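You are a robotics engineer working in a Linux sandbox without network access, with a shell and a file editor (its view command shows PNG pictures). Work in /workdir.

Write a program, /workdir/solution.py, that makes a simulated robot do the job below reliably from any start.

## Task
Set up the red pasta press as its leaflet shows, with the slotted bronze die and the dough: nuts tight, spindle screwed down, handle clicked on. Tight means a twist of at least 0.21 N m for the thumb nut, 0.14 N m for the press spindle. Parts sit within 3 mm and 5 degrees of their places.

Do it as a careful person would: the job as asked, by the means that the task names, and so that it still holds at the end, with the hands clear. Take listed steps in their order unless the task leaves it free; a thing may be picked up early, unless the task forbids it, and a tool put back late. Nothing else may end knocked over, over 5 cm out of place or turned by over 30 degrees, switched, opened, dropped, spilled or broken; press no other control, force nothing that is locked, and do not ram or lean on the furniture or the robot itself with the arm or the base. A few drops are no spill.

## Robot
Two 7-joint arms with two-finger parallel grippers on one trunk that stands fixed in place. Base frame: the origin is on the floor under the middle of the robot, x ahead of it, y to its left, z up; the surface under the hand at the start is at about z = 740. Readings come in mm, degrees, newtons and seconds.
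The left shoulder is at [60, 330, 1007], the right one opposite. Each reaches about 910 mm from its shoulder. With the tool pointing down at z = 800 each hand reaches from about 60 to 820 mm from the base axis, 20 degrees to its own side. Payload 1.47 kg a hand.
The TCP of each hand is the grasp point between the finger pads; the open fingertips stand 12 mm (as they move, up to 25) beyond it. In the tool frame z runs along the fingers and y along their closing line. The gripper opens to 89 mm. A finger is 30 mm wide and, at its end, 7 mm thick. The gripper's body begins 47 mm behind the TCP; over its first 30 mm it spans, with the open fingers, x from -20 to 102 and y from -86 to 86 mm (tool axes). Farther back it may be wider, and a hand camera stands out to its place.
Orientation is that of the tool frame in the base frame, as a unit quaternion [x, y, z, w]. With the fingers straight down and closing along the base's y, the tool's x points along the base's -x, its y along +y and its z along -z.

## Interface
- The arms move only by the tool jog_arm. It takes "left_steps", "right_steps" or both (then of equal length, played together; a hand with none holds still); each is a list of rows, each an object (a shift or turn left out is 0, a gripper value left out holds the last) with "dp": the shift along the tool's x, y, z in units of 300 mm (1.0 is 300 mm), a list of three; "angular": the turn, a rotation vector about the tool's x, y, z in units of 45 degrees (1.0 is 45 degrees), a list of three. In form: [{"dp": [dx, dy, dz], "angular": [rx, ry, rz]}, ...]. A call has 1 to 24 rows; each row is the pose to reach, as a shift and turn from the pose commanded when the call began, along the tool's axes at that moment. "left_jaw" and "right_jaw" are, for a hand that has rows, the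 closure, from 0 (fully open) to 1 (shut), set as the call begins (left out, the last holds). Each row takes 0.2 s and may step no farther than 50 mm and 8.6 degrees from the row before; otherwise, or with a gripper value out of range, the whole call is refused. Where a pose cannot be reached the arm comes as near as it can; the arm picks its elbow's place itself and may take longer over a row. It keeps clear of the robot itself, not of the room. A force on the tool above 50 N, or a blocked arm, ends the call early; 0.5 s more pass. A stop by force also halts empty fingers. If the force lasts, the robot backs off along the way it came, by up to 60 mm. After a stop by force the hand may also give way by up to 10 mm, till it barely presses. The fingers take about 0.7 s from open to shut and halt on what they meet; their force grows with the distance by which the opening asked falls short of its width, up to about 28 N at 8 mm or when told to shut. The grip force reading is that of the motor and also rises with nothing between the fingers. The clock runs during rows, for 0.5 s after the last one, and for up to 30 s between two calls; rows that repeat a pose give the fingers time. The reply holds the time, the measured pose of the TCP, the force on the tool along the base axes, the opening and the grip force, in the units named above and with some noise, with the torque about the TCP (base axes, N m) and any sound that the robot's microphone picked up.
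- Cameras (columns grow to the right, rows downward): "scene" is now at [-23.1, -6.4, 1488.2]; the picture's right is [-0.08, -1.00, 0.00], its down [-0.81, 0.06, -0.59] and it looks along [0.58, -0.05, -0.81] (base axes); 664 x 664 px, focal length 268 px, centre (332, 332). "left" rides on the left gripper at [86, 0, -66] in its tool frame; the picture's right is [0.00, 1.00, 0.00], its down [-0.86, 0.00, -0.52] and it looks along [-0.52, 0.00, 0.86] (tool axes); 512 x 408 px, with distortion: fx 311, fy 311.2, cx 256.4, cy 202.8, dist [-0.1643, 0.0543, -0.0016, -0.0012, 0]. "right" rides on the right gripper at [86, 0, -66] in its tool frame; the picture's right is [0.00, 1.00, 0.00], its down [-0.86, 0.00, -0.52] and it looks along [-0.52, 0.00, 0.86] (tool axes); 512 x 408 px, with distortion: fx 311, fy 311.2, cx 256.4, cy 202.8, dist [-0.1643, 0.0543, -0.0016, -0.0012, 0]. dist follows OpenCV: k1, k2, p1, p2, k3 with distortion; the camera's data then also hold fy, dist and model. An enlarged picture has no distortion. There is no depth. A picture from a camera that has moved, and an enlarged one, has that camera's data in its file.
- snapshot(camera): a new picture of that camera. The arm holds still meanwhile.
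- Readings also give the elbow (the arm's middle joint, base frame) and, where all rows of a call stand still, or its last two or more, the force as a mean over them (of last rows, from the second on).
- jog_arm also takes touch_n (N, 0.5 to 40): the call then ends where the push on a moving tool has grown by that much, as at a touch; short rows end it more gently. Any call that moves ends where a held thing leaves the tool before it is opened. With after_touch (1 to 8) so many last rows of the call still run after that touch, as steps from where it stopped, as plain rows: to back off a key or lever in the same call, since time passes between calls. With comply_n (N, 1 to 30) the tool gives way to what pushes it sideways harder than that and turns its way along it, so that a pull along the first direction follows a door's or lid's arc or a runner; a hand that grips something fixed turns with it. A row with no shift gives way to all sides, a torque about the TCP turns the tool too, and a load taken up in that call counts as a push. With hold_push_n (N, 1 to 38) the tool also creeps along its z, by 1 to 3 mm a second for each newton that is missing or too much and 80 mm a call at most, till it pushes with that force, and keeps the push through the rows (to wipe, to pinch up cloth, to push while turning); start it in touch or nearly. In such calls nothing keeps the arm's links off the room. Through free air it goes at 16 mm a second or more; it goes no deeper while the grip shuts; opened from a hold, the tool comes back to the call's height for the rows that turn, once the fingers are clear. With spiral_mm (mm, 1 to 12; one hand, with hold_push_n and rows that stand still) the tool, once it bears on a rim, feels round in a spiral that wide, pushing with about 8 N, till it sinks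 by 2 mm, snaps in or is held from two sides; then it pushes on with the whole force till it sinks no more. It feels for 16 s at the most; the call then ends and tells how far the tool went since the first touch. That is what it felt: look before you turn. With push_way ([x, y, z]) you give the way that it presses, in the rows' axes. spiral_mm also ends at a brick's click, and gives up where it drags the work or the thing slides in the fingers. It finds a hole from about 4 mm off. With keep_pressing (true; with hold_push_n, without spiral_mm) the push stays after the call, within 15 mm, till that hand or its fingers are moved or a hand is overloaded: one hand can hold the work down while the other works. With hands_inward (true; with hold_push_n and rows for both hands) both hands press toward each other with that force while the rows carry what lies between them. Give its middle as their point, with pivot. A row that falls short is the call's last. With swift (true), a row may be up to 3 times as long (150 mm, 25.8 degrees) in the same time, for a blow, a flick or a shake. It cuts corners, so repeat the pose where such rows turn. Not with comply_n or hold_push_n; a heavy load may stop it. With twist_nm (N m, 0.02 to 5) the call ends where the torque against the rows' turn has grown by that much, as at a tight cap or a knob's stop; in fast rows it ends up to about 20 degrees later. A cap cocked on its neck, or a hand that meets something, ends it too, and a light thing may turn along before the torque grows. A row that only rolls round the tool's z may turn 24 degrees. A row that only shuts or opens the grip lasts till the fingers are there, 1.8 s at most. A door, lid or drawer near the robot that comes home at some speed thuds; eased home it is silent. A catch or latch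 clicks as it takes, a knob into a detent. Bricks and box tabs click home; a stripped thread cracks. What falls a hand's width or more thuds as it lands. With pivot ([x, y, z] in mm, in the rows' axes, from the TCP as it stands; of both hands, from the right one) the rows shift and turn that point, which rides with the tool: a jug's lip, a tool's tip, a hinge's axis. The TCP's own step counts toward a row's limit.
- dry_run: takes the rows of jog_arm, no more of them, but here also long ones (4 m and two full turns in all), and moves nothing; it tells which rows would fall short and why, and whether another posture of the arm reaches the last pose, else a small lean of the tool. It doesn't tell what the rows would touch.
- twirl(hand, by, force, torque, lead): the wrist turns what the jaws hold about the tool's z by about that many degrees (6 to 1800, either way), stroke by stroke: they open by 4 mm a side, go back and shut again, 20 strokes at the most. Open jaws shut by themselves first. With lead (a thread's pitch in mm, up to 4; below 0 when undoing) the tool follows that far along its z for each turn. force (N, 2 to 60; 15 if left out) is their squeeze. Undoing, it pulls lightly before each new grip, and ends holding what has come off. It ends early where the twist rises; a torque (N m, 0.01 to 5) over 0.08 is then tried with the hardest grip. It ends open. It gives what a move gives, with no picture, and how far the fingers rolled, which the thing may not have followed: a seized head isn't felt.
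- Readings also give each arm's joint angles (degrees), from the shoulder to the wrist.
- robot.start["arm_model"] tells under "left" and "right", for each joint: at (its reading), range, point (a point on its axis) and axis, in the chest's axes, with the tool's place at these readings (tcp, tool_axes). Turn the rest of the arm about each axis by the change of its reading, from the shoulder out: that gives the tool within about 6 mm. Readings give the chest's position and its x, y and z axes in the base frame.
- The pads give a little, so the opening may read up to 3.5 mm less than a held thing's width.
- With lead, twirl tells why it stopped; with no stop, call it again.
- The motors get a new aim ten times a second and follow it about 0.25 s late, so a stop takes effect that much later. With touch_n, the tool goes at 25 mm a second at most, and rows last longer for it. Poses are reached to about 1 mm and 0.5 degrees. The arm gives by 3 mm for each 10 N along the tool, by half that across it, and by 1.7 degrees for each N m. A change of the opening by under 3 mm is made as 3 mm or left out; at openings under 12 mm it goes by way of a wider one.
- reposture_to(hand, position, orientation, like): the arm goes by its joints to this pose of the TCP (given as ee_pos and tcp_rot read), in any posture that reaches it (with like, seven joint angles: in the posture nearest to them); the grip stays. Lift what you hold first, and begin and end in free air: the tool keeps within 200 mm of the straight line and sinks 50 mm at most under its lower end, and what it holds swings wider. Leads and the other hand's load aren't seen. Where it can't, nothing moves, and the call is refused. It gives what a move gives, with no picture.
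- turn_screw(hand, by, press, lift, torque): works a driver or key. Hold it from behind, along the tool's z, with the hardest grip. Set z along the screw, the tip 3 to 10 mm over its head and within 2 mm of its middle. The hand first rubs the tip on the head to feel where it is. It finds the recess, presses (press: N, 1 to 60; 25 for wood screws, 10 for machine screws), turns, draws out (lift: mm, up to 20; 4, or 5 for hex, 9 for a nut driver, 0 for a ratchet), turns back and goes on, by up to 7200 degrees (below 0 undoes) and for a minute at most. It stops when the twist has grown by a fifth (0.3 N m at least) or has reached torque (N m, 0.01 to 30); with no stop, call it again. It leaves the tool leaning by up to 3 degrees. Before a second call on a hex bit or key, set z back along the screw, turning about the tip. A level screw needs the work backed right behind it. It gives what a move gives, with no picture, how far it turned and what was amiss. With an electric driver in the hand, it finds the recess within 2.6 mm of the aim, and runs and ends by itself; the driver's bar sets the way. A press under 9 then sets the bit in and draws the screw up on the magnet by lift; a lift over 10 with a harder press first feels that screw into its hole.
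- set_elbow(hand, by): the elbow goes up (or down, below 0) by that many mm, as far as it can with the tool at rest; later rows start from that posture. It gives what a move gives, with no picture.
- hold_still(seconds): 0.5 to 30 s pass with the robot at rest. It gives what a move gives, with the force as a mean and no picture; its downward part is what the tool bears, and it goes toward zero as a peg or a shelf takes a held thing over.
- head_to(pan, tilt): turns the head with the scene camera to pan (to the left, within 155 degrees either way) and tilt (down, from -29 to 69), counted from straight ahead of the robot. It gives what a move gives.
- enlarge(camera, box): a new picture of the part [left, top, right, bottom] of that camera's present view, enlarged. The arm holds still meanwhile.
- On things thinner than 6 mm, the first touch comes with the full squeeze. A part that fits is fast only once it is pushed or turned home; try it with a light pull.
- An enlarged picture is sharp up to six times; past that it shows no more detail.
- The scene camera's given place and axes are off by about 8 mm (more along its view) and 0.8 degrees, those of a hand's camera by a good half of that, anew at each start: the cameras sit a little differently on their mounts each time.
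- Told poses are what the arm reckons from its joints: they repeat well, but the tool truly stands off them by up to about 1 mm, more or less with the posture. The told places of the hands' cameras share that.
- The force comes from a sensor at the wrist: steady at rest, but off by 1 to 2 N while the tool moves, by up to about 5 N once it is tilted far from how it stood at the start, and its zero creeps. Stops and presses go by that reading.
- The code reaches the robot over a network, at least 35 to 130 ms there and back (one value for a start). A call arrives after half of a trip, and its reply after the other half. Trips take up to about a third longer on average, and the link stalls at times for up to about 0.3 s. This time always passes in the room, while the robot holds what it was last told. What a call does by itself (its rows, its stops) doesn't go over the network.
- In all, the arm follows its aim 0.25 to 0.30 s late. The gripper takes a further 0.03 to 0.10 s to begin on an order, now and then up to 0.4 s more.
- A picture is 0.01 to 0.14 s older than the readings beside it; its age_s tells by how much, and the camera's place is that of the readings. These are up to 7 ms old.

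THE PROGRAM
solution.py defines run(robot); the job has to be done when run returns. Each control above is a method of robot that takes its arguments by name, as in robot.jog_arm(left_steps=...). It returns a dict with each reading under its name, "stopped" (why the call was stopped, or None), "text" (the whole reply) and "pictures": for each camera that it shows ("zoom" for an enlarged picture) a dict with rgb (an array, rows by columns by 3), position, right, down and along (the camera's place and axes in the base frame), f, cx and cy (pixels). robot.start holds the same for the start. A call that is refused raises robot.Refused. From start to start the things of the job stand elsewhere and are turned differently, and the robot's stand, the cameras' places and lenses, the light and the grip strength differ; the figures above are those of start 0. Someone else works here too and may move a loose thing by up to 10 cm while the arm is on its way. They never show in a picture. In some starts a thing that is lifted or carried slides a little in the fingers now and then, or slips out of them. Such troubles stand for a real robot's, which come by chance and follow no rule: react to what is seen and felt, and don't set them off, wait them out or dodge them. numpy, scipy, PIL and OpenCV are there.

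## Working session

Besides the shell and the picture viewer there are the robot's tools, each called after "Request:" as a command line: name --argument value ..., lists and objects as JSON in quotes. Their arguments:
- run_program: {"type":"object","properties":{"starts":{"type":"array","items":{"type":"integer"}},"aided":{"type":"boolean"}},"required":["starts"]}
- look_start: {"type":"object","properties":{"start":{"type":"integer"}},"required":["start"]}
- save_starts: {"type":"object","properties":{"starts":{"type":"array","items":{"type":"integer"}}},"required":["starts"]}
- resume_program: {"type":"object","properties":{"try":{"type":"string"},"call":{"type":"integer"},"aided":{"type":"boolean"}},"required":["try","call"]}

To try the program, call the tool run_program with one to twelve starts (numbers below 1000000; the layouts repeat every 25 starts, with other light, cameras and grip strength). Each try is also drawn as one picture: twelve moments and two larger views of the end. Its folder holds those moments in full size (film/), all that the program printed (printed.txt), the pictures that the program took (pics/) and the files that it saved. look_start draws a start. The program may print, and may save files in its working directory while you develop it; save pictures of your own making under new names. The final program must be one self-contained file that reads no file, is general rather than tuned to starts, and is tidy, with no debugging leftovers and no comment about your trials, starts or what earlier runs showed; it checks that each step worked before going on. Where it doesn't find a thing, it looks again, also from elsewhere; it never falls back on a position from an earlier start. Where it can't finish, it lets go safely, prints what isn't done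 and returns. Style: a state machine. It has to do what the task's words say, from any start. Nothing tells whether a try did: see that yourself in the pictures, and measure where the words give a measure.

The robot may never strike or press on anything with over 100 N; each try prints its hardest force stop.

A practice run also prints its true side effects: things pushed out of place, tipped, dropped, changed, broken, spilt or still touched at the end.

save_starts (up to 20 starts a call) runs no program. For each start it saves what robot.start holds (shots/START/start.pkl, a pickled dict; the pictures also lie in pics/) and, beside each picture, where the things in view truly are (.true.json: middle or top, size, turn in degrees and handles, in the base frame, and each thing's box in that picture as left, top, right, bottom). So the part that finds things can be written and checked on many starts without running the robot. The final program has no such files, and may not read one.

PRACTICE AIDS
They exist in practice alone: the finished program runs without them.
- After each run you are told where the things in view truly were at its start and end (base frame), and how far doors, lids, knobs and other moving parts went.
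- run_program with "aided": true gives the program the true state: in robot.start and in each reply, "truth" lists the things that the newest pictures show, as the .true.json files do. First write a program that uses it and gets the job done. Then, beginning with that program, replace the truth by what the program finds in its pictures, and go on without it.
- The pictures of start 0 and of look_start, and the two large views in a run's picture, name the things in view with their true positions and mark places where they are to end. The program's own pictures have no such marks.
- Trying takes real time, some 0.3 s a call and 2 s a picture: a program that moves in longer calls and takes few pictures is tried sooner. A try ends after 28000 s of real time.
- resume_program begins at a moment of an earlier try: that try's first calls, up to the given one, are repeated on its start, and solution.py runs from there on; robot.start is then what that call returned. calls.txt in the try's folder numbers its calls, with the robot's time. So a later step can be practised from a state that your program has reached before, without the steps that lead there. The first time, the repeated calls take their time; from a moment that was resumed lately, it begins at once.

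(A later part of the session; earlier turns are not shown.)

```bash
cd /workdir/dev; wc -l src/*; cat src/00_head.py src/10_shapes.py
```

```text
  211 src/00_head.py
  171 src/10_shapes.py
  255 src/20_vision.py
  114 src/30_search.py
  154 src/40_arm.py
  123 src/45_table.py
  176 src/50_plan.py
  519 src/60_job.py
 1723 total
"""Sets up the pasta press: die, barrel, dough, piston, bridge, two nuts, spindle, handle.

The hand cameras survey the table, and shape models of the parts are fitted to the
pictures. Grips and paths are planned against these models. A state machine takes one
part after the other through find, fetch, seat, fasten and check.
Lengths are in mm, angles in degrees, poses are 4 x 4 matrices in the base frame.
"""
import collections
import copy
import functools
import itertools

import cv2
import numpy as np
from scipy.ndimage import binary_opening, distance_transform_edt, maximum_filter
from scipy.optimize import least_squares
from scipy.spatial.transform import Rotation

TABLE = 740.0
UP = np.array([0.0, 0.0, 1.0])


def log(*a):  # dev
    print(*[np.round(np.asarray(x, float), 2).tolist() if isinstance(x, (np.ndarray, float, np.floating)) else x for x in a], flush=True)  # dev
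  # dev
  # dev
class Trouble(Exception):
    """A step did not work as planned."""


# ---------------------------------------------------------------- geometry

def pose(shift=(0, 0, 0), turn=(0, 0, 0)):
    """The pose with this position and this rotation vector."""
    T = np.eye(4)
    T[:3, :3] = cv2.Rodrigues(np.radians(np.asarray(turn, float)))[0]
    T[:3, 3] = shift
    return T


def spun(yaw):
    return pose(turn=(0, 0, yaw))


def raised(height):
    return pose((0, 0, height))


def about(point, turn):
    """The rotation about a point."""
    return pose(point, turn) @ pose(-np.asarray(point, float))


def inv(T):
    return np.linalg.inv(T)


def moved(T, points):
    return np.asarray(points, float) @ T[:3, :3].T + T[:3, 3]


def turn_of(T):
    return Rotation.from_matrix(T[:3, :3]).as_rotvec(degrees=True)


def norm(v):
    return np.sqrt(np.einsum('...i,...i', v, v))


def unit(v):
    return v / np.maximum(norm(v), 1e-9)[..., None]


def swing(a, b):
    """The smallest rotation vector that takes direction a to direction b."""
    axis = np.cross(a, b)
    return unit(axis) * np.degrees(np.arctan2(norm(axis), np.dot(a, b)))


def heading(v):
    return np.degrees(np.arctan2(v[1], v[0]))


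def spread(low, high, step):
    """The middles of equal pieces, none longer than step, between low and high."""
    n = max(1, int(np.ceil((high - low) / step)))
    return low + (np.arange(n) + 0.5) * (high - low) / n


def circle(radius, step):
    """Points and tangents of a circle round the z axis."""
    a = spread(0, 2 * np.pi, min(step / radius, 0.5))
    c, s, zero = np.cos(a), np.sin(a), 0 * a
    return radius * np.c_[c, s, zero], np.c_[-s, c, zero]


class Solid:
    """A box, or a cylinder round its own z with an optional bore."""

    def __init__(self, place, half, colour=None, is_round=False, bore=0.0):
        self.place, self.half, self.colour = place, np.array(half, float), colour
        self.is_round, self.bore = is_round, bore

    def at(self, T):
        return Solid(T @ self.place, self.half, self.colour, self.is_round, self.bore)

    def edges(self, step):
        """Points and tangents along its rims or corners."""
        lines = []
        if self.is_round:
            for radius, end in itertools.product({self.half[0], self.bore} - {0.0}, (-1, 1)):
                points, tangents = circle(radius, step)
                lines.append((points + UP * end * self.half[2], tangents))
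        else:
            for k, a, b in itertools.product(range(3), (-1, 1), (-1, 1)):
                along = spread(-self.half[k], self.half[k], step)
                axis = np.eye(3)[k]
                corner = np.roll([0, a, b], k) * self.half
                lines.append((corner + np.outer(along, axis), np.tile(axis, (len(along), 1))))
        points, tangents = map(np.vstack, zip(*lines))
        return moved(self.place, points), tangents @ self.place[:3, :3].T

    def flanks(self, eye, step):
        """Points and tangents along the two outlines of a cylinder's wall, seen from eye."""
        eye = moved(inv(self.place), eye)
        radius, distance = self.half[0], norm(eye[:2])
        if not self.is_round or distance < 1.5 * radius:
            return np.zeros((0, 3)), np.zeros((0, 3))
        angles = np.arctan2(eye[1], eye[0]) + np.arccos(radius / distance) * np.array([-1, 1])
        points = [(radius * np.cos(a), radius * np.sin(a), z)
                  for a in angles for z in spread(-self.half[2], self.half[2], step)]
        return moved(self.place, points), np.tile(self.place[:3, 2], (len(points), 1))

    def skin(self, step):
        """Points spread over its faces."""
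        h = self.half
        if self.is_round:
            ring = circle(h[0], step)[0]
            faces = [ring + UP * z for z in spread(-h[2], h[2], step)]
            faces += [circle(r, step)[0] + UP * z
                      for r in spread(self.bore, h[0], step) for z in (-h[2], h[2])]
        else:
            faces = [list(itertools.product(*[(-h[i], h[i]) if i == k else spread(-h[i], h[i], step)
                                              for i in range(3)])) for k in range(3)]
        return moved(self.place, np.vstack(faces))


def box(x, y, z, colour=None):
    """The box over these three spans."""
    spans = np.array([x, y, z], float)
    return Solid(pose(spans.mean(1)), np.ptp(spans, axis=1) / 2, colour)


def rod(radius, z, colour=None, bore=0.0, at=(0, 0)):
    """The upright cylinder over the span z."""
    return Solid(pose((*at, np.mean(z))), (radius, radius, np.ptp(z) / 2), colour, True, bore)


class Solids:
    """Several solids, for distance and sight tests."""

    def __init__(self, solids):
        self.axes = np.array([s.place[:3, :3] for s in solids])
        self.centre = np.array([s.place[:3, 3] for s in solids])[:, None]
        self.half = np.array([s.half for s in solids])[:, None]
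        self.is_round = np.array([s.is_round for s in solids])[:, None]
        self.bore = np.array([s.bore for s in solids])[:, None]
        self.extent = self.half @ np.abs(self.axes).transpose(0, 2, 1)

    def near(self, points, margin):
        """Which of the solids come within margin of the box round the points."""
        return np.all((self.centre + self.extent > points.min(0) - margin)
                      & (self.centre - self.extent < points.max(0) + margin), axis=(1, 2))

    def distances(self, points, enough=15.0):
        """Each point's distance to the nearest solid, counted up to enough; below 0 inside."""
        near = np.flatnonzero(self.near(points, enough))
        k, i = np.nonzero(np.all(np.abs(points - self.centre[near]) < self.extent[near] + enough, axis=-1))
        k = near[k]
        local = np.einsum('ni,nij->nj', points[i] - self.centre[k, 0], self.axes[k])
        over, is_round = np.abs(local) - self.half[k, 0], self.is_round[k, 0]
        over[is_round, 0] = norm(local[is_round, :2]) - self.half[k[is_round], 0, 0]
        over[is_round, 1] = -1e3
        least = np.full(len(points), float(enough))
        np.minimum.at(least, i, norm(np.maximum(over, 0)) + np.minimum(over.max(-1), 0))
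        return least

    def clearance(self, points, enough=15.0):
        return self.distances(points, enough).min()

    def hide(self, points, eye, depth=1.0):
        """Which points have more than depth of solid between them and the eye."""
        k = self.near(np.vstack([points, eye]), 0)
        start = np.moveaxis((points - self.centre[k]) @ self.axes[k], -1, 0).copy()
        way = np.moveaxis(unit(eye - points) @ self.axes[k] + 1e-9, -1, 0).copy()
        half = np.moveaxis(self.half[k], -1, 0)
        enter, leave = -start / way - np.abs(half / way), -start / way + np.abs(half / way)
        a, b, c = (u[0] * v[0] + u[1] * v[1] for u, v in ((way, way), (way, start), (start, start)))

        def chord(radius):
            root = np.sqrt(np.maximum(b * b - a * (c - radius ** 2), 0))
            return (-b - root) / a, (-b + root) / a

        wall, bore = chord(half[0] - 0.15), chord(self.bore[k] + 0.15)
        first = np.where(self.is_round[k], np.maximum(wall[0], enter[2]), enter.max(0))
        last = np.where(self.is_round[k], np.minimum(wall[1], leave[2]), leave.min(0))
        first, last = np.maximum(first, 0), np.minimum(last, norm(eye - points))
        hollow = np.maximum(np.minimum(last, bore[1]) - np.maximum(first, bore[0]), 0)
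        return np.any(last - first - hollow > depth, axis=0)


# ---------------------------------------------------------------- the things and the hand

class Shape:
    """A rigid thing that stands on z = 0, as it does in the press.

    rims: the circles (radius, z) that pictures show; all edges of its solids unless given.
    folds: its symmetry round z, 0 for a turned part.
    rests: the tilts in which it can rest, the usual one first.
    propped: further tilts, which it takes with one end on something low.
    teeters: tilts from which it falls back into its usual rest.
    Tilts are about x if it has folds, else about y.
    """

    def __init__(self, solids, rims=None, holes=(), folds=0, rests=(0,), propped=(), teeters=(), step=3.0):
        self.solids, self.folds, self.step = solids, folds, step
        self.rests, self.propped, self.teeters = rests, propped, teeters
        lines = [s.edges(step) for s in solids] if rims is None else []
        for x, y, z, radius in [(0, 0, z, radius) for radius, z in rims or ()] + list(holes):
            points, tangents = circle(radius, min(step, radius / 3))
            lines.append((points + (x, y, z), tangents))
        self.points, self.tangents = map(np.vstack, zip(*lines))
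        skins = [s.skin(2 * step) for s in solids]
        self.skin = np.vstack(skins)
        self.colours = np.concatenate([[s.colour] * len(p) for s, p in zip(solids, skins)])
        self.hull = np.vstack([s.edges(7.0)[0] for s in solids] + [s.skin(11.0) for s in solids])
        self.middle = UP * self.hull[:, 2].max() / 2
        self.radius = norm(self.hull - self.middle).max()

    def at(self, T):
        return [s.at(T) for s in self.solids]

    def lines(self, T, eye):
        """Points and tangents of its edges and outlines at pose T, for a view from eye."""
        flanks = [s.flanks(moved(inv(T), eye), self.step) for s in self.solids]
        points, tangents = map(np.vstack, zip((self.points, self.tangents), *flanks))
        return moved(T, points), tangents @ T[:3, :3].T

    def resting(self, tilt):
        """Its pose at this tilt on the plane z = 0, with its middle over the origin."""
        T = pose(turn=(tilt, 0, 0) if self.folds else (0, tilt, 0)) @ pose(-self.middle)
        return raised(-moved(T, self.hull)[:, 2].min()) @ T

    def alike(self, T):
        """The poses that can't be told from T."""
        if self.folds:
            return [T @ spun(yaw) for yaw in np.arange(0, 360, 360 / self.folds)]
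        level = T @ spun(heading(T[2, :2])) if abs(T[2, 2]) < 0.95 else T
        return [level @ spun(yaw) for yaw in range(0, 360, 10)]


class Lump(Shape):
    """A cylinder with rounded ends, which shows nothing but its outline."""

    def __init__(self, radius, height, rounding, colour):
        self.rounding = rounding
        super().__init__([rod(radius, (rounding, height - rounding), colour),
                          rod(radius - 0.8 * rounding, (0, height), colour)], rests=(0, 90), teeters=(20,))

    def lines(self, T, eye):
        body, eye = self.solids[0], moved(inv(T), eye)
        ring, along = circle(body.half[0] - self.rounding, self.step)
        lines = [body.flanks(eye, self.step)]
        for end in (-1, 1):
            core = ring + self.middle + UP * end * body.half[2]
            outward = unit(np.cross(along, core - eye))
            outward *= np.sign(outward[:, 2:]) * end
            shown = np.sum(outward * ring, axis=1) > 0
            lines.append(((core + self.rounding * outward)[shown], along[shown]))
        points, tangents = map(np.vstack, zip(*lines))
        return moved(T, points), tangents @ T[:3, :3].T


POST = 55.0
PRESS = Shape(
    [box((-79, 79), (-48.5, 48.5), (0, 11.5), 'red'), box((-68, 68), (-36, 36), (62, 74), 'red'),
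     rod(33, (74, 79), 'red', 27)]
    + [rod(r, z, c, at=(x, 0)) for x in (-POST, POST)
       for r, z, c in ((11, (11.5, 62), 'red'), (6.5, (74, 175.3), None), (4, (175.3, 200.3), 'steel'))]
    + [rod(5, (11.5, 15.5), 'steel', at=(x, y)) for x in (-68, 68) for y in (-38, 38)],
    holes=[(0, 0, 74, 17)], folds=2, step=4.0)
BLOCK = Shape([box((-50, 50), (-95, 95), (0, 26), 'pine')], holes=[(0, 0, 26, 7)], folds=2, step=5.0)
SPARE_DIE = Shape([rod(25, (0, 18), 'white')])
DIE = Shape([rod(25, (0, 18), 'bronze')], [(25, 1), (25, 16.7), (23.9, 18)], rests=(0, 90), teeters=(25,))
BARREL = Shape([rod(28.8, (0, 16), 'steel', 25), rod(24.4, (16, 75), 'steel', 20.7)],
               [(28.8, 0), (28.8, 16), (24.4, 75), (20.7, 73.5)], rests=(0, 94.3, 180), teeters=(20,))
DOUGH = Lump(19.2, 50.0, 4.0, 'yellow')
PISTON = Shape([rod(20.4, (0, 10), 'black'), rod(9.9, (10, 28), 'steel')],
               [(20.4, 0.5), (20.4, 10), (9.2, 27.7)], rests=(0, 120, 180), teeters=(25, 40), step=2.0)
BRIDGE = Shape([box((-70, 70), (-14, 14), (0, 14), 'red')],
               holes=[(-POST, 0, 14, 4.7), (POST, 0, 14, 4.7), (0, 0, 14, 6.5)], folds=2, rests=(0, 90), teeters=(50,))
NUT = Shape([rod(13.8, (4, 15), 'bronze', 4.15), rod(9, (0, 4), 'bronze', 4.15)],
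            [(13.8, 4), (13.8, 15), (4.15, 15), (9, 0), (9, 4), (5, 0)], rests=(0, 90, 180), teeters=(25,), step=2.0)
SPINDLE = Shape([rod(6, (0, 50.5), 'steel'), rod(14, (50.5, 64.2), 'steel'), rod(6, (64.2, 76), 'steel')],
                [(5.5, 0.5), (14, 50.5), (14, 64.2), (4.8, 76)], rests=(81,), propped=(94,), step=2.0)
BAR = pose((0, 0, 20.3), (0, 90, 0))
HANDLE = Shape([rod(12.8, (0, 29.4), 'steel'), rod(8.8, (-49, 49), 'brown').at(BAR), rod(7, (-52, 52), 'brown').at(BAR)],
               folds=2, rests=(0, 90, 180), teeters=(22,), step=2.5)


OPEN = 88.9
CAMERA = np.array([86.0, 0.0, -66.0])


def fingertip(width):
    """How far the fingertips stand beyond the TCP at this opening."""
    return np.sqrt(55.0 ** 2 - (width / 2 - 9) ** 2) - 30.0


def finger_solids(width):
    """Both fingers with their links, in the tool frame."""
    tip = pose((0, width / 2, fingertip(width)))
    link = tip @ pose((0, 8, -45), (44, 0, 0))
    finger = [box((-15, 15), (0, 7), (-42, 0)).at(tip), box((-10, 10), (7, 14), (-42, -10)).at(tip),
              box((-14, 14), (-9, 9), (-28, 3)).at(link), box((-7, 7), (-12, 12), (-50, -28)).at(link)]
    return finger + [s.at(spun(180)) for s in finger]


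class FingerOutline:
    """The edges that the wide open fingers show to their own camera, in the tool frame."""

    SEGMENTS = [((14, 7.8, -2), (14, 7.8, -11)), ((14, 3, -1.45), (14, 6.5, -1.45)), ((11, 0, -2), (-11, 0, -2)),
                ((-13.5, -0.5, -5), (-13.5, -0.5, -34)), ((9, 12.6, -14), (9, 12.6, -34))]
    step, middle = 1.5, np.zeros(3)

    def at(self, T):
        return []

    def lines(self, T, eye):
        ends = np.add(self.SEGMENTS, (0, OPEN / 2, fingertip(OPEN)))
        points, tangents = zip(*[(a + share * (b - a), unit(b - a)) for a, b in np.vstack([ends, ends * (1, -1, 1)])
                                 for share in spread(0, 1, self.step / norm(b - a))])
        return moved(T, points), tangents @ T[:3, :3].T


PALM = [box((-25, 25), (-50, 50), (-80, -47)), box((-32, 32), (-56, 56), (-115, -80)),
        box((-38, 38), (-48, 48), (-150, -115)), box((-58, -32), (-17, 17), (-120, -79)),
        box((-66, 13), (-14, 14), (-14, 14)).at(pose((91, 0, -84), (0, -32, 0)))]


@functools.lru_cache(maxsize=None)
def hand_points(width):
    """Points over the hand's skin at this opening, in the tool frame."""
    fine = [s.edges(7.0)[0] for s in finger_solids(width)] + [s.skin(11.0) for s in finger_solids(width)]
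    coarse = [s.edges(11.0)[0] for s in PALM] + [s.skin(16.0) for s in PALM]
    return np.vstack(fine + coarse)


Grip = collections.namedtuple('Grip', 'tool width cost')
PITCHES = (0, 8, 15, 25, 35, 45, 55, 70, 85, 100, 125, 140, 180)


def grips(shape, spots):
    """The ways to hold a shape, as tool poses in its frame, the plainest first.

    spots: (pose with y along the closing line, width, depths of the fingertips past it, cost).
    """
    found, body = [], Solids(shape.solids)
    for spot, width, depths, cost in spots:
        for pitch, depth in itertools.product({p * s for p in PITCHES for s in (1, -1)} - {-180}, depths):
            tool = spot @ pose(turn=(0, 180 + pitch, 0)) @ raised(depth - fingertip(width))
            if body.clearance(moved(tool, hand_points(width + 1))) > 0:
                found.append(Grip(tool, width, cost + (depths[0] - depth) / 4))
    return sorted(found, key=lambda grip: grip.cost + grip.tool[2, 2])


def pushes(height):
    """Tool poses in which the shut fingertips bear on the axis at this height."""
    return [Grip(pose((0, 0, height), (0, 180 + pitch, 0)) @ pose((-14 * np.sign(pitch), 0, -fingertip(0))), 0, 0)
            for pitch in (0, -8, 8, -15, 15, -25, 25, -35, 35)]
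```

```bash
cd /workdir/dev; cat src/40_arm.py src/45_table.py
```

```text
# ---------------------------------------------------------------- the arms

DOWN = pose(turn=(0, 180, 0))


def tool_pose(coords):
    """The tool's pose from its position, its lean about x and y, and its yaw."""
    return pose(coords[:3], (*coords[3:5], 0)) @ spun(coords[5]) @ DOWN


def gap(A, B):
    """The distance and the angle between two poses."""
    return norm(A[:3, 3] - B[:3, 3]), norm(turn_of(inv(A) @ B))


class Arm:
    """One arm with its gripper and camera."""

    UPPER, FORE, WRIST, OFFSET = 297.7, 351.2, 247.0, 76.0
    SPAN, THICK = 644.0, 62.0
    AT_EASE = [0, -28, 0, 117, 0, 92, 0]

    def __init__(self, robot, side):
        self.robot, self.side, self.sign = robot, side, 1 if side == 'left' else -1
        self.shoulder = np.add(robot.start['chest position'], (60, 330 * self.sign, 0))
        self.camera = Camera()
        self.heard = ''
        self.note(robot.start)
        self.aim = self.tcp

    def note(self, reply):
        turn = Rotation.from_quat(reply[self.side + '_tcp_rot']).as_rotvec(degrees=True)
        self.tcp = pose(reply[self.side + '_ee_pos'], turn)
        self.width = reply[self.side + '_gripper_width']
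        self.grips_something = reply[self.side + '_finger_force'] > 1 and self.width > 5
        self.force = np.array(reply[self.side + '_force'])
        self.joints = reply[self.side + '_joint angles']
        self.torque = np.array(reply[self.side + '_torque'])  # dev
        self.heard += ''.join(line for line in reply['text'].splitlines() if line.startswith('heard'))
        self.reply = reply  # dev

    def forearm(self, T):
        """For a tool pose: the wrist joint's place, seen from the shoulder, and the forearm's direction."""
        z = T[:3, 2]
        line = T[:3, 3] - self.WRIST * z - self.shoulder
        line = line - self.OFFSET * unit(line - (line @ z) * z)
        span = norm(line)
        droop = np.arccos(min(1.0, (span ** 2 + self.FORE ** 2 - self.UPPER ** 2) / (2 * span * self.FORE)))
        slope = np.arcsin(line[2] / span) - droop
        return line, np.append(unit(line[:2]) * np.cos(slope), np.sin(slope))

    def posture(self, T):
        """For a tool pose: the reach to spare, the wrist's roll, and its bend down from the forearm."""
        line, way = self.forearm(T)
        bend = np.degrees(np.arcsin(way[2]) - np.arcsin(T[2, 2].clip(-1, 1)))
        return self.SPAN - norm(line), heading(-way @ T[:3, :2]) % 360, bend

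    def clearance(self, T, points, obstacles, enough=15.0):
        """How far these points of the tool, its wrist and the forearm keep from the obstacles."""
        line, way = self.forearm(T)
        bones = np.vstack([moved(T, np.outer((-195, -225, -255), UP)),
                           self.shoulder + line - np.outer((0, 50, 100, 150, 200), way)])
        return min(obstacles.clearance(moved(T, points), enough),
                   obstacles.clearance(bones, enough + self.THICK) - self.THICK)

    def reaches(self, T):
        spare, roll, bend = self.posture(T)
        return spare >= 0 and 22 < roll < 338 and bend > 10

    def within_reach(self, T):
        """T, leaned away from the shoulder as far as the reach demands."""
        outward = unit(np.cross(T[:3, 3] - self.shoulder, UP))
        for _ in range(12):
            spare = self.posture(T)[0]
            if spare >= 0:
                break
            T = about(T[:3, 3], outward * (0.1 - spare / 4.5)) @ T
        return T

    def coords(self, T):
        """Position, lean and yaw of T, the yaw counted on without a jump inside the wrist's range."""
        lean = swing(-UP, T[:3, 2])
        yaw = heading(-(pose(turn=-lean) @ T)[:3, 0])
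        rough = heading(T[:3, 3] - self.shoulder) + self.posture(T)[1]
        return np.r_[T[:3, 3], lean[:2], rough + (yaw - rough + 180) % 360 - 180]

    def play(self, poses, opening=None, **options):
        """Runs the tool through the poses. Tells whether a touch or a twist ended the move."""
        if opening is not None:
            options[self.side + '_jaw'] = float(np.clip(1 - opening / OPEN, 0, 1))
        poses, held = list(poses) + [poses[-1]] * 2, self.width if opening is None else opening
        while poses:
            part, poses = poses[:20], poses[20:]
            steps = [inv(self.aim) @ T for T in part]
            rows = [{'dp': (S[:3, 3] / 300).tolist(), 'angular': (turn_of(S) / 45).tolist()} for S in steps]
            reply = self.robot.jog_arm(**{self.side + '_steps': rows}, **options)
            self.note(reply)
            stop, self.aim = reply['stopped'] or '', self.tcp
            if 'asked' in stop:
                return True
            if 'left the tool' in stop and abs(self.width - held) < 3:
                log('   false alarm', self.width)  # dev
                poses = part[1 + np.argmin([sum(gap(self.tcp, T)) for T in part]):] + poses
            elif stop or 'short by' in reply['text']:
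                log('   text:', [l for l in reply['text'].splitlines() if not l.startswith(('left_', 'right_', 'chest', 'head '))], self.joints)  # dev
                raise Trouble(stop or 'the arm fell short')
            elif poses:
                self.aim = part[-1]
        return False

    def straight(self, goal, step=12.0, **options):
        """Moves along a line, by at most step mm a row."""
        distance, angle = gap(self.aim, goal)
        start, end = self.coords(self.aim), self.coords(goal)
        shares = np.linspace(0, 1, int(max(distance / step, angle / min(step / 2, 7.0))) + 2)[1:]
        return self.play([tool_pose(start + share * (end - start)) for share in shares], **options)

    def settle_on(self, goal):
        """Takes out what is left between the tool and a goal close by."""
        for _ in range(3):
            distance, angle = gap(self.tcp, goal)
            if distance < 0.25 and angle < 0.25:
                break
            self.straight(goal, 5.0)

    def set_jaws(self, opening):
        self.play([self.aim] * 2, opening)

    def is_twisted(self):
        """Whether the elbow has wandered far to one side."""
        return abs(self.joints[2]) > 35

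    def untwist(self):
        turn = Rotation.from_matrix(self.tcp[:3, :3]).as_quat()
        self.note(self.robot.reposture_to(hand=self.side, position=self.tcp[:3, 3].tolist(),
                                          orientation=turn.tolist(), like=self.AT_EASE))
        self.aim = self.tcp

    def view(self, picture):
        return View(picture, self.camera, self.tcp, self.width)

    def look(self):
        return self.view(self.robot.snapshot(camera=self.side)['pictures'][self.side])

    def look_closer(self, wide, points, margin=8.0):
        """An enlarged view of the part of the wide view that holds these points."""
        uv = wide.project(points)
        border = margin * wide.focal[0] / norm(points.mean(0) - wide.eye)
        low = np.clip(uv.min(0) - border, 0, wide.size - 60)
        high = np.clip(uv.max(0) + border, low + 60, wide.size)
        reply = self.robot.enlarge(camera=self.side, box=np.r_[low, high].astype(int).tolist())
        return self.view(reply['pictures']['zoom'])


# ---------------------------------------------------------------- the table

SHAPES = {'press': PRESS, 'block': BLOCK, 'spare die': SPARE_DIE, 'die': DIE, 'bridge': BRIDGE,
          'piston': PISTON, 'handle': HANDLE, 'first nut': NUT, 'second nut': NUT, 'dough': DOUGH,
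          'barrel': BARREL, 'spindle': SPINDLE}
# The heights at which a thing can rest, and how many places are tried on each.
FLOORS = ((TABLE, 16), (TABLE + 26, 5), (TABLE + 11.5, 3), (TABLE + 74, 3))
RESTING = (3, 3, 0, 0, 0, 3)
LEANING = (3, 3, 3, 6, 6, 4)
LIKELY, SURE = 0.07, 0.12


class Table:
    """What is known about the things on the table."""

    def __init__(self):
        self.things = {}
        self.fixed = [box((100, 1200), (-900, 900), (TABLE - 200, TABLE))]
        self.atlas = self.clutter = None

    def solids(self, *without):
        return [s for name, T in self.things.items() if name not in without for s in SHAPES[name].at(T)]

    def obstacles(self, *without):
        return Solids(self.fixed + self.solids(*without))

    def learn(self, cameras, views):
        """From a first survey: the cameras' errors, the press, and the leaflets behind it."""
        for camera in cameras:
            calibrate_by_fingers(camera, [view for view in views if view.camera is camera])
        points = calibrate_by_features(cameras, views)
        top = np.mgrid[330:600:15, -120:220:15, TABLE:TABLE + 1].reshape(3, -1).T
        for camera in cameras:
            camera.cast = np.median(np.vstack([sample(view.tones(), view.project(top))[view.shows(top)]
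                                               for view in views if view.camera is camera]), axis=0)
        self.find('press', Atlas(views))
        if 'press' not in self.things:
            raise Trouble('the press is not to be seen')
        self.fixed[1:] = backdrop(points[(points[:, 0] > self.things['press'][0, 3] + 60)
                                         & (points[:, 2] > TABLE + 30) & (norm(points) < 1800)])

    def refine(self, cameras, views):
        """Corrects the cameras' errors on the things that were found."""
        names = [name for name in self.things if SHAPES[name] is not SPINDLE]
        things = [[SHAPES[name], self.things[name]] for name in names]
        calibrate_by_shapes(cameras, views, things)
        self.things.update({name: T for name, (_, T) in zip(names, things)})

    def with_things(self, **things):
        """The table as it will be once these things have these poses."""
        future = copy.copy(self)
        future.things = {**self.things, **things}
        return future

    def take_stock(self, views, keep):
        """Finds everything anew, except the things to keep."""
        self.things = {name: self.things[name] for name in keep}
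        self.atlas = Atlas(views, self.solids())
        for name in SHAPES:
            if name not in keep:
                self.find(name, self.atlas)
        busy = np.maximum(self.atlas.level(TABLE)['busy'], self.atlas.level(TABLE + 15)['busy']) > 0.5
        busy &= self.distance_map(TABLE + 10, Solids(self.solids())) >= 15
        self.clutter = distance_transform_edt(~binary_opening(busy, np.ones((7, 7)))) * Atlas.CELL

    def distance_map(self, z, solids, enough=15.0, atlas=None):
        places = (atlas or self.atlas).places()
        points = np.c_[places.reshape(-1, 2), np.full(places[..., 0].size, z)]
        return np.concatenate([solids.distances(strip, enough)
                               for strip in np.array_split(points, 30)]).reshape(places.shape[:2])

    def find(self, name, atlas):
        """Looks for a thing in every way that it can rest, on the table and on other things."""
        shape, views, others, obstacles = SHAPES[name], atlas.views, self.solids(), self.obstacles()
        hits = [(0.0, None)]
        for tilt, (floor, count) in itertools.product(shape.rests + shape.propped, FLOORS):
            allowed = ((self.distance_map(floor - 3, obstacles, 1, atlas) < 0)
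                       & (self.distance_map(floor + 8, obstacles, 6, atlas) >= 6))
            for k, T in enumerate(atlas.candidates(shape, tilt, floor, allowed, count) if allowed.any() else ()):
                T = fit(views, shape, T, RESTING, others)
                if obstacles.clearance(moved(T, shape.hull)) > -13:
                    hits = sorted(hits + [(match(views, shape, T, others), T)], key=lambda hit: -hit[0])
                if k >= 2 and hits[0][0] > SURE:
                    break
            if hits[0][0] > SURE:
                break
        best, found = hits[0]
        for _, T in [hit for hit in hits if hit[0] > best / 3][:3]:
            T = fit(views, shape, fit(views, shape, T, LEANING, others), LEANING, others)
            score = match(views, shape, T, others)
            if score > 1.4 * best and obstacles.clearance(moved(T, shape.hull)) > -3:
                best, found = score, T
        if best > LIKELY:
            self.things[name] = found
        log('  found', name, best, *(() if found is None else (moved(found, shape.middle), found[:3, 2])), hits[0][0])  # dev

    def from_clutter(self, points):
        """How far the low ones of these points keep from things of unknown shape."""
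        cells = np.rint((points[points[:, 2] < TABLE + 40, :2] - self.atlas.low) / Atlas.CELL).astype(int)
        return self.clutter[tuple(np.clip(cells, 0, self.atlas.size - 1).T)].min(initial=99.0)

    def free_spot(self, name):
        """The roomiest place on the table that both hands reach with ease."""
        places = self.atlas.places()
        room = np.minimum(self.clutter, self.distance_map(TABLE + 10, Solids(self.solids(name)), 110))
        room = np.minimum(room, 110) - 0.05 * norm(places - (450, 0))
        room[(np.abs(places - (440, 0)) > (90, 150)).any(-1)] = -99
        return np.append(places.reshape(-1, 2)[room.argmax()], TABLE)


def backdrop(points):
    """A slab behind the plane that most of these points lie on, if there is one."""
    if len(points) < 30:
        return []
    trios = points[np.random.default_rng(0).integers(len(points), size=(300, 3))]
    normals = unit(np.cross(trios[:, 1] - trios[:, 0], trios[:, 2] - trios[:, 0]))
    close = np.abs(np.einsum('tni,ti->tn', points - trios[:, :1], normals)) < 4
    inliers = points[close[np.argmax(close.sum(1) * (np.abs(normals[:, 0]) > 0.5))]]
    normal = np.linalg.svd(inliers - inliers.mean(0), full_matrices=False)[2][2]
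    face = pose(inliers.mean(0), swing((1, 0, 0), normal * np.sign(normal[0])))
    return [box((0, 200), (-800, 800), (-200, 240)).at(face)]
```

```bash
cd /workdir/dev; cat src/50_plan.py
```

```text
# ---------------------------------------------------------------- planning

Hold = collections.namedtuple('Hold', 'cost part opening')
Transfer = collections.namedtuple('Transfer', 'cost arm grip pick place')
Route = collections.namedtuple('Route', 'rows room')
BACK = 45.0
MOST_LEAN = 50.0


def lean_of(T):
    return np.degrees(np.arccos(np.clip(-T[..., 2, 2], -1, 1)))


def tilt_of(T):
    return 180 - lean_of(T)


def stroke_room(arm, part, grip, most=300):
    """How far the arm can turn a part clockwise from this pose."""
    for angle in range(10, most + 1, 10):
        if not arm.reaches(part @ spun(-angle) @ grip.tool):
            return angle - 10
    return most


class Station:
    """A place where a part is taken or left. It rates the ways of holding the part there.

    rise: how far the part has to go straight up. turn: the clockwise turn that is wanted there.
    """

    def __init__(self, table, name, poses, rise=20.0, turn=0):
        self.table, self.poses, self.rise, self.turn = table, np.array(poses), rise, turn
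        self.obstacles = table.obstacles(name)
        self.known = {}

    def least_cost(self, grip):
        lean = lean_of(self.poses @ grip.tool).min()
        return lean / 15 if lean < MOST_LEAN else np.inf

    def best(self, arm, grip):
        """The best hold with this arm and grip; its cost is infinite if there is none."""
        key = arm.side, grip.tool.tobytes()
            best = Hold(np.inf, None, None)
            for cost, k in sorted((self.ease(arm, grip, part), k) for k, part in enumerate(self.poses)):
                for play, extra in ((16, 0.0), (7, 0.8)):
                    if cost + extra < best.cost:
                        opening = min(grip.width + play, OPEN)
                        total = cost + extra + self.tightness(arm, self.poses[k] @ grip.tool, grip.width, opening)
                        best = Hold(total, self.poses[k], opening) if total < best.cost else best
            self.known[key] = best

    def ease(self, arm, grip, part):
        """The cost of the arm's posture."""
        tool = part @ grip.tool
        top = raised(self.rise) @ tool
        if lean_of(tool) > MOST_LEAN or not (arm.reaches(tool) and arm.reaches(top)):
            return np.inf
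        spare, roll, _ = arm.posture(top)
        cost = lean_of(tool) / 15 + max(0, 12 - spare) / 8
        if self.turn:
            room = stroke_room(arm, part, grip, self.turn)
            return cost + 3 * (1 - room / self.turn) if room >= 40 else np.inf
        return cost + abs(roll - 180) / 300

    def tightness(self, arm, tool, width, opening):
        """The cost of what stands near the hand as it comes, shuts and goes."""
        shut, wide = hand_points(round(width)), hand_points(round(opening))
        if min(arm.clearance(tool, points, self.obstacles, 2) for points in (shut, wide)) < 1.2:
            return np.inf
        way = [(arm.within_reach(tool @ raised(-back)), wide) for back in (10, 25, BACK)]
        way += [(arm.within_reach(raised(up) @ tool), shut) for up in (12, 30, 60)]
        room = min(arm.clearance(T, points, self.obstacles, 10) for T, points in way)
        if room < 2:
            return np.inf
        return (10 - room) / 2 + max(0, 8 - self.table.from_clutter(moved(tool, wide))) / 4


def plan_transfer(arms, choices, stations, limit=60.0):
    """The cheapest arm and grip that do at all these stations, with their holds, or None."""
    best = None
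    for grip, arm in itertools.product(choices, arms):
        costs, holds = [station.least_cost(grip) for station in stations], []
        for k, station in enumerate(stations):
            if grip.cost + sum(costs) < limit:
                holds.append(station.best(arm, grip))
                costs[k] = holds[k].cost
        if grip.cost + sum(costs) < limit:
            limit = grip.cost + sum(costs)
            best = Transfer(limit, arm, grip, holds[0], holds[-1])
    return best


def cheapest(transfers):
    return min(filter(None, transfers), key=lambda transfer: transfer.cost, default=None)


def source(table, name):
    """The station where a part lies now."""
    return Station(table, name, SHAPES[name].alike(table.things[name]))


def stopovers(table, name, tilts):
    """Stations for laying a part down on a free spot, at these tilts and in every direction."""
    shape, spot = SHAPES[name], pose(table.free_spot(name))
    return [Station(table, name, shape.alike(spot @ spun(yaw) @ shape.resting(tilt))) for tilt in tilts
            for yaw in range(0, 360 if tilt % 180 else 180 if shape.folds else 1, 30)]


def headroom(T, points):
    """How far these points of the tool are above whatever may have been put on the table unseen."""
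    return moved(T, points)[:, 2].min() - TABLE - 85


def sweep(arm, start, goal, points, obstacles):
    """Rows from start to goal, shorter where it is tight, and the least clearance on the way."""
    first, last = arm.coords(start), arm.coords(goal)
    length = max(norm((last - first)[:3]), 6 * norm((last - first)[3:]), 1e-3)
    share, rows, rooms = 0.0, [start], [arm.clearance(start, points, obstacles, 35)]
    while share < 1:
        step = np.clip(1.2 * min(rooms[-1], headroom(rows[-1], points) + 20), 6, 42) / length
        for _ in range(8):
            T = arm.within_reach(tool_pose(first + min(1.0, share + step) * (last - first)))
            if gap(rows[-1], T)[1] < 7.5:
                break
            step *= 0.7
        share += step
        rows.append(T)
        rooms.append(arm.clearance(T, points, obstacles, 35))
    return Route(rows, min(rooms))


def joined(*routes):
    return Route(routes[0].rows[:1] + [T for route in routes for T in route.rows[1:]], min(r.room for r in routes))


def arch(arm, goal, points, obstacles):
    """Rows that go up, across and down to the goal, no higher than needed to pass well clear."""
    start, spans = arm.aim, []
    far = max(norm((goal - start)[:2, 3]), 2 * gap(start, goal)[1]) > 30
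    lowest = max(T[2, 3] - far * min(0, headroom(T, points)) for T in (start, goal))
    for height in np.arange(lowest, max(lowest + 1, 1150), 25):
        over_start, over_goal = (arm.within_reach(raised(height - T[2, 3]) @ T) for T in (start, goal))
        spans.append(sweep(arm, over_start, over_goal, points, obstacles))
        if spans[-1].room >= 20:
            break
    across = max(spans, key=lambda span: span.room)
    return joined(sweep(arm, start, across.rows[0], points, obstacles), across,
                  sweep(arm, across.rows[-1], goal, points, obstacles))


def plan_route(arm, goal, points, obstacles, laden):
    """Rows to the goal. A laden hand rather comes in from the side than over the top of the press."""
    best = arch(arm, goal, points, obstacles)
    if best.room < min(0.0, arm.clearance(arm.aim, points, obstacles) - 2):
        log('   route', best.room)  # dev
        raise Trouble('there is no clear way')

    def effort(route):
        places = np.array(route.rows)[:, :3, 3]
        return places[:, 2].max() + 0.1 * norm(np.diff(places, axis=0)).sum()

    inner = arm.within_reach(raised(10) @ goal)
    if laden and max(T[2, 3] for T in best.rows) > inner[2, 3] + 40:
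        for offset in circle(120, 60)[0]:
            entry = sweep(arm, arm.within_reach(pose(offset) @ inner), inner, points, obstacles)
            if entry.room > 5.5 and arm.reaches(entry.rows[0]):
                route = joined(arch(arm, entry.rows[0], points, obstacles), entry,
                               sweep(arm, inner, goal, points, obstacles))
                if route.room > min(5.5, best.room - 0.5) and effort(route) < effort(best):
                    best = route
    return best.rows
```

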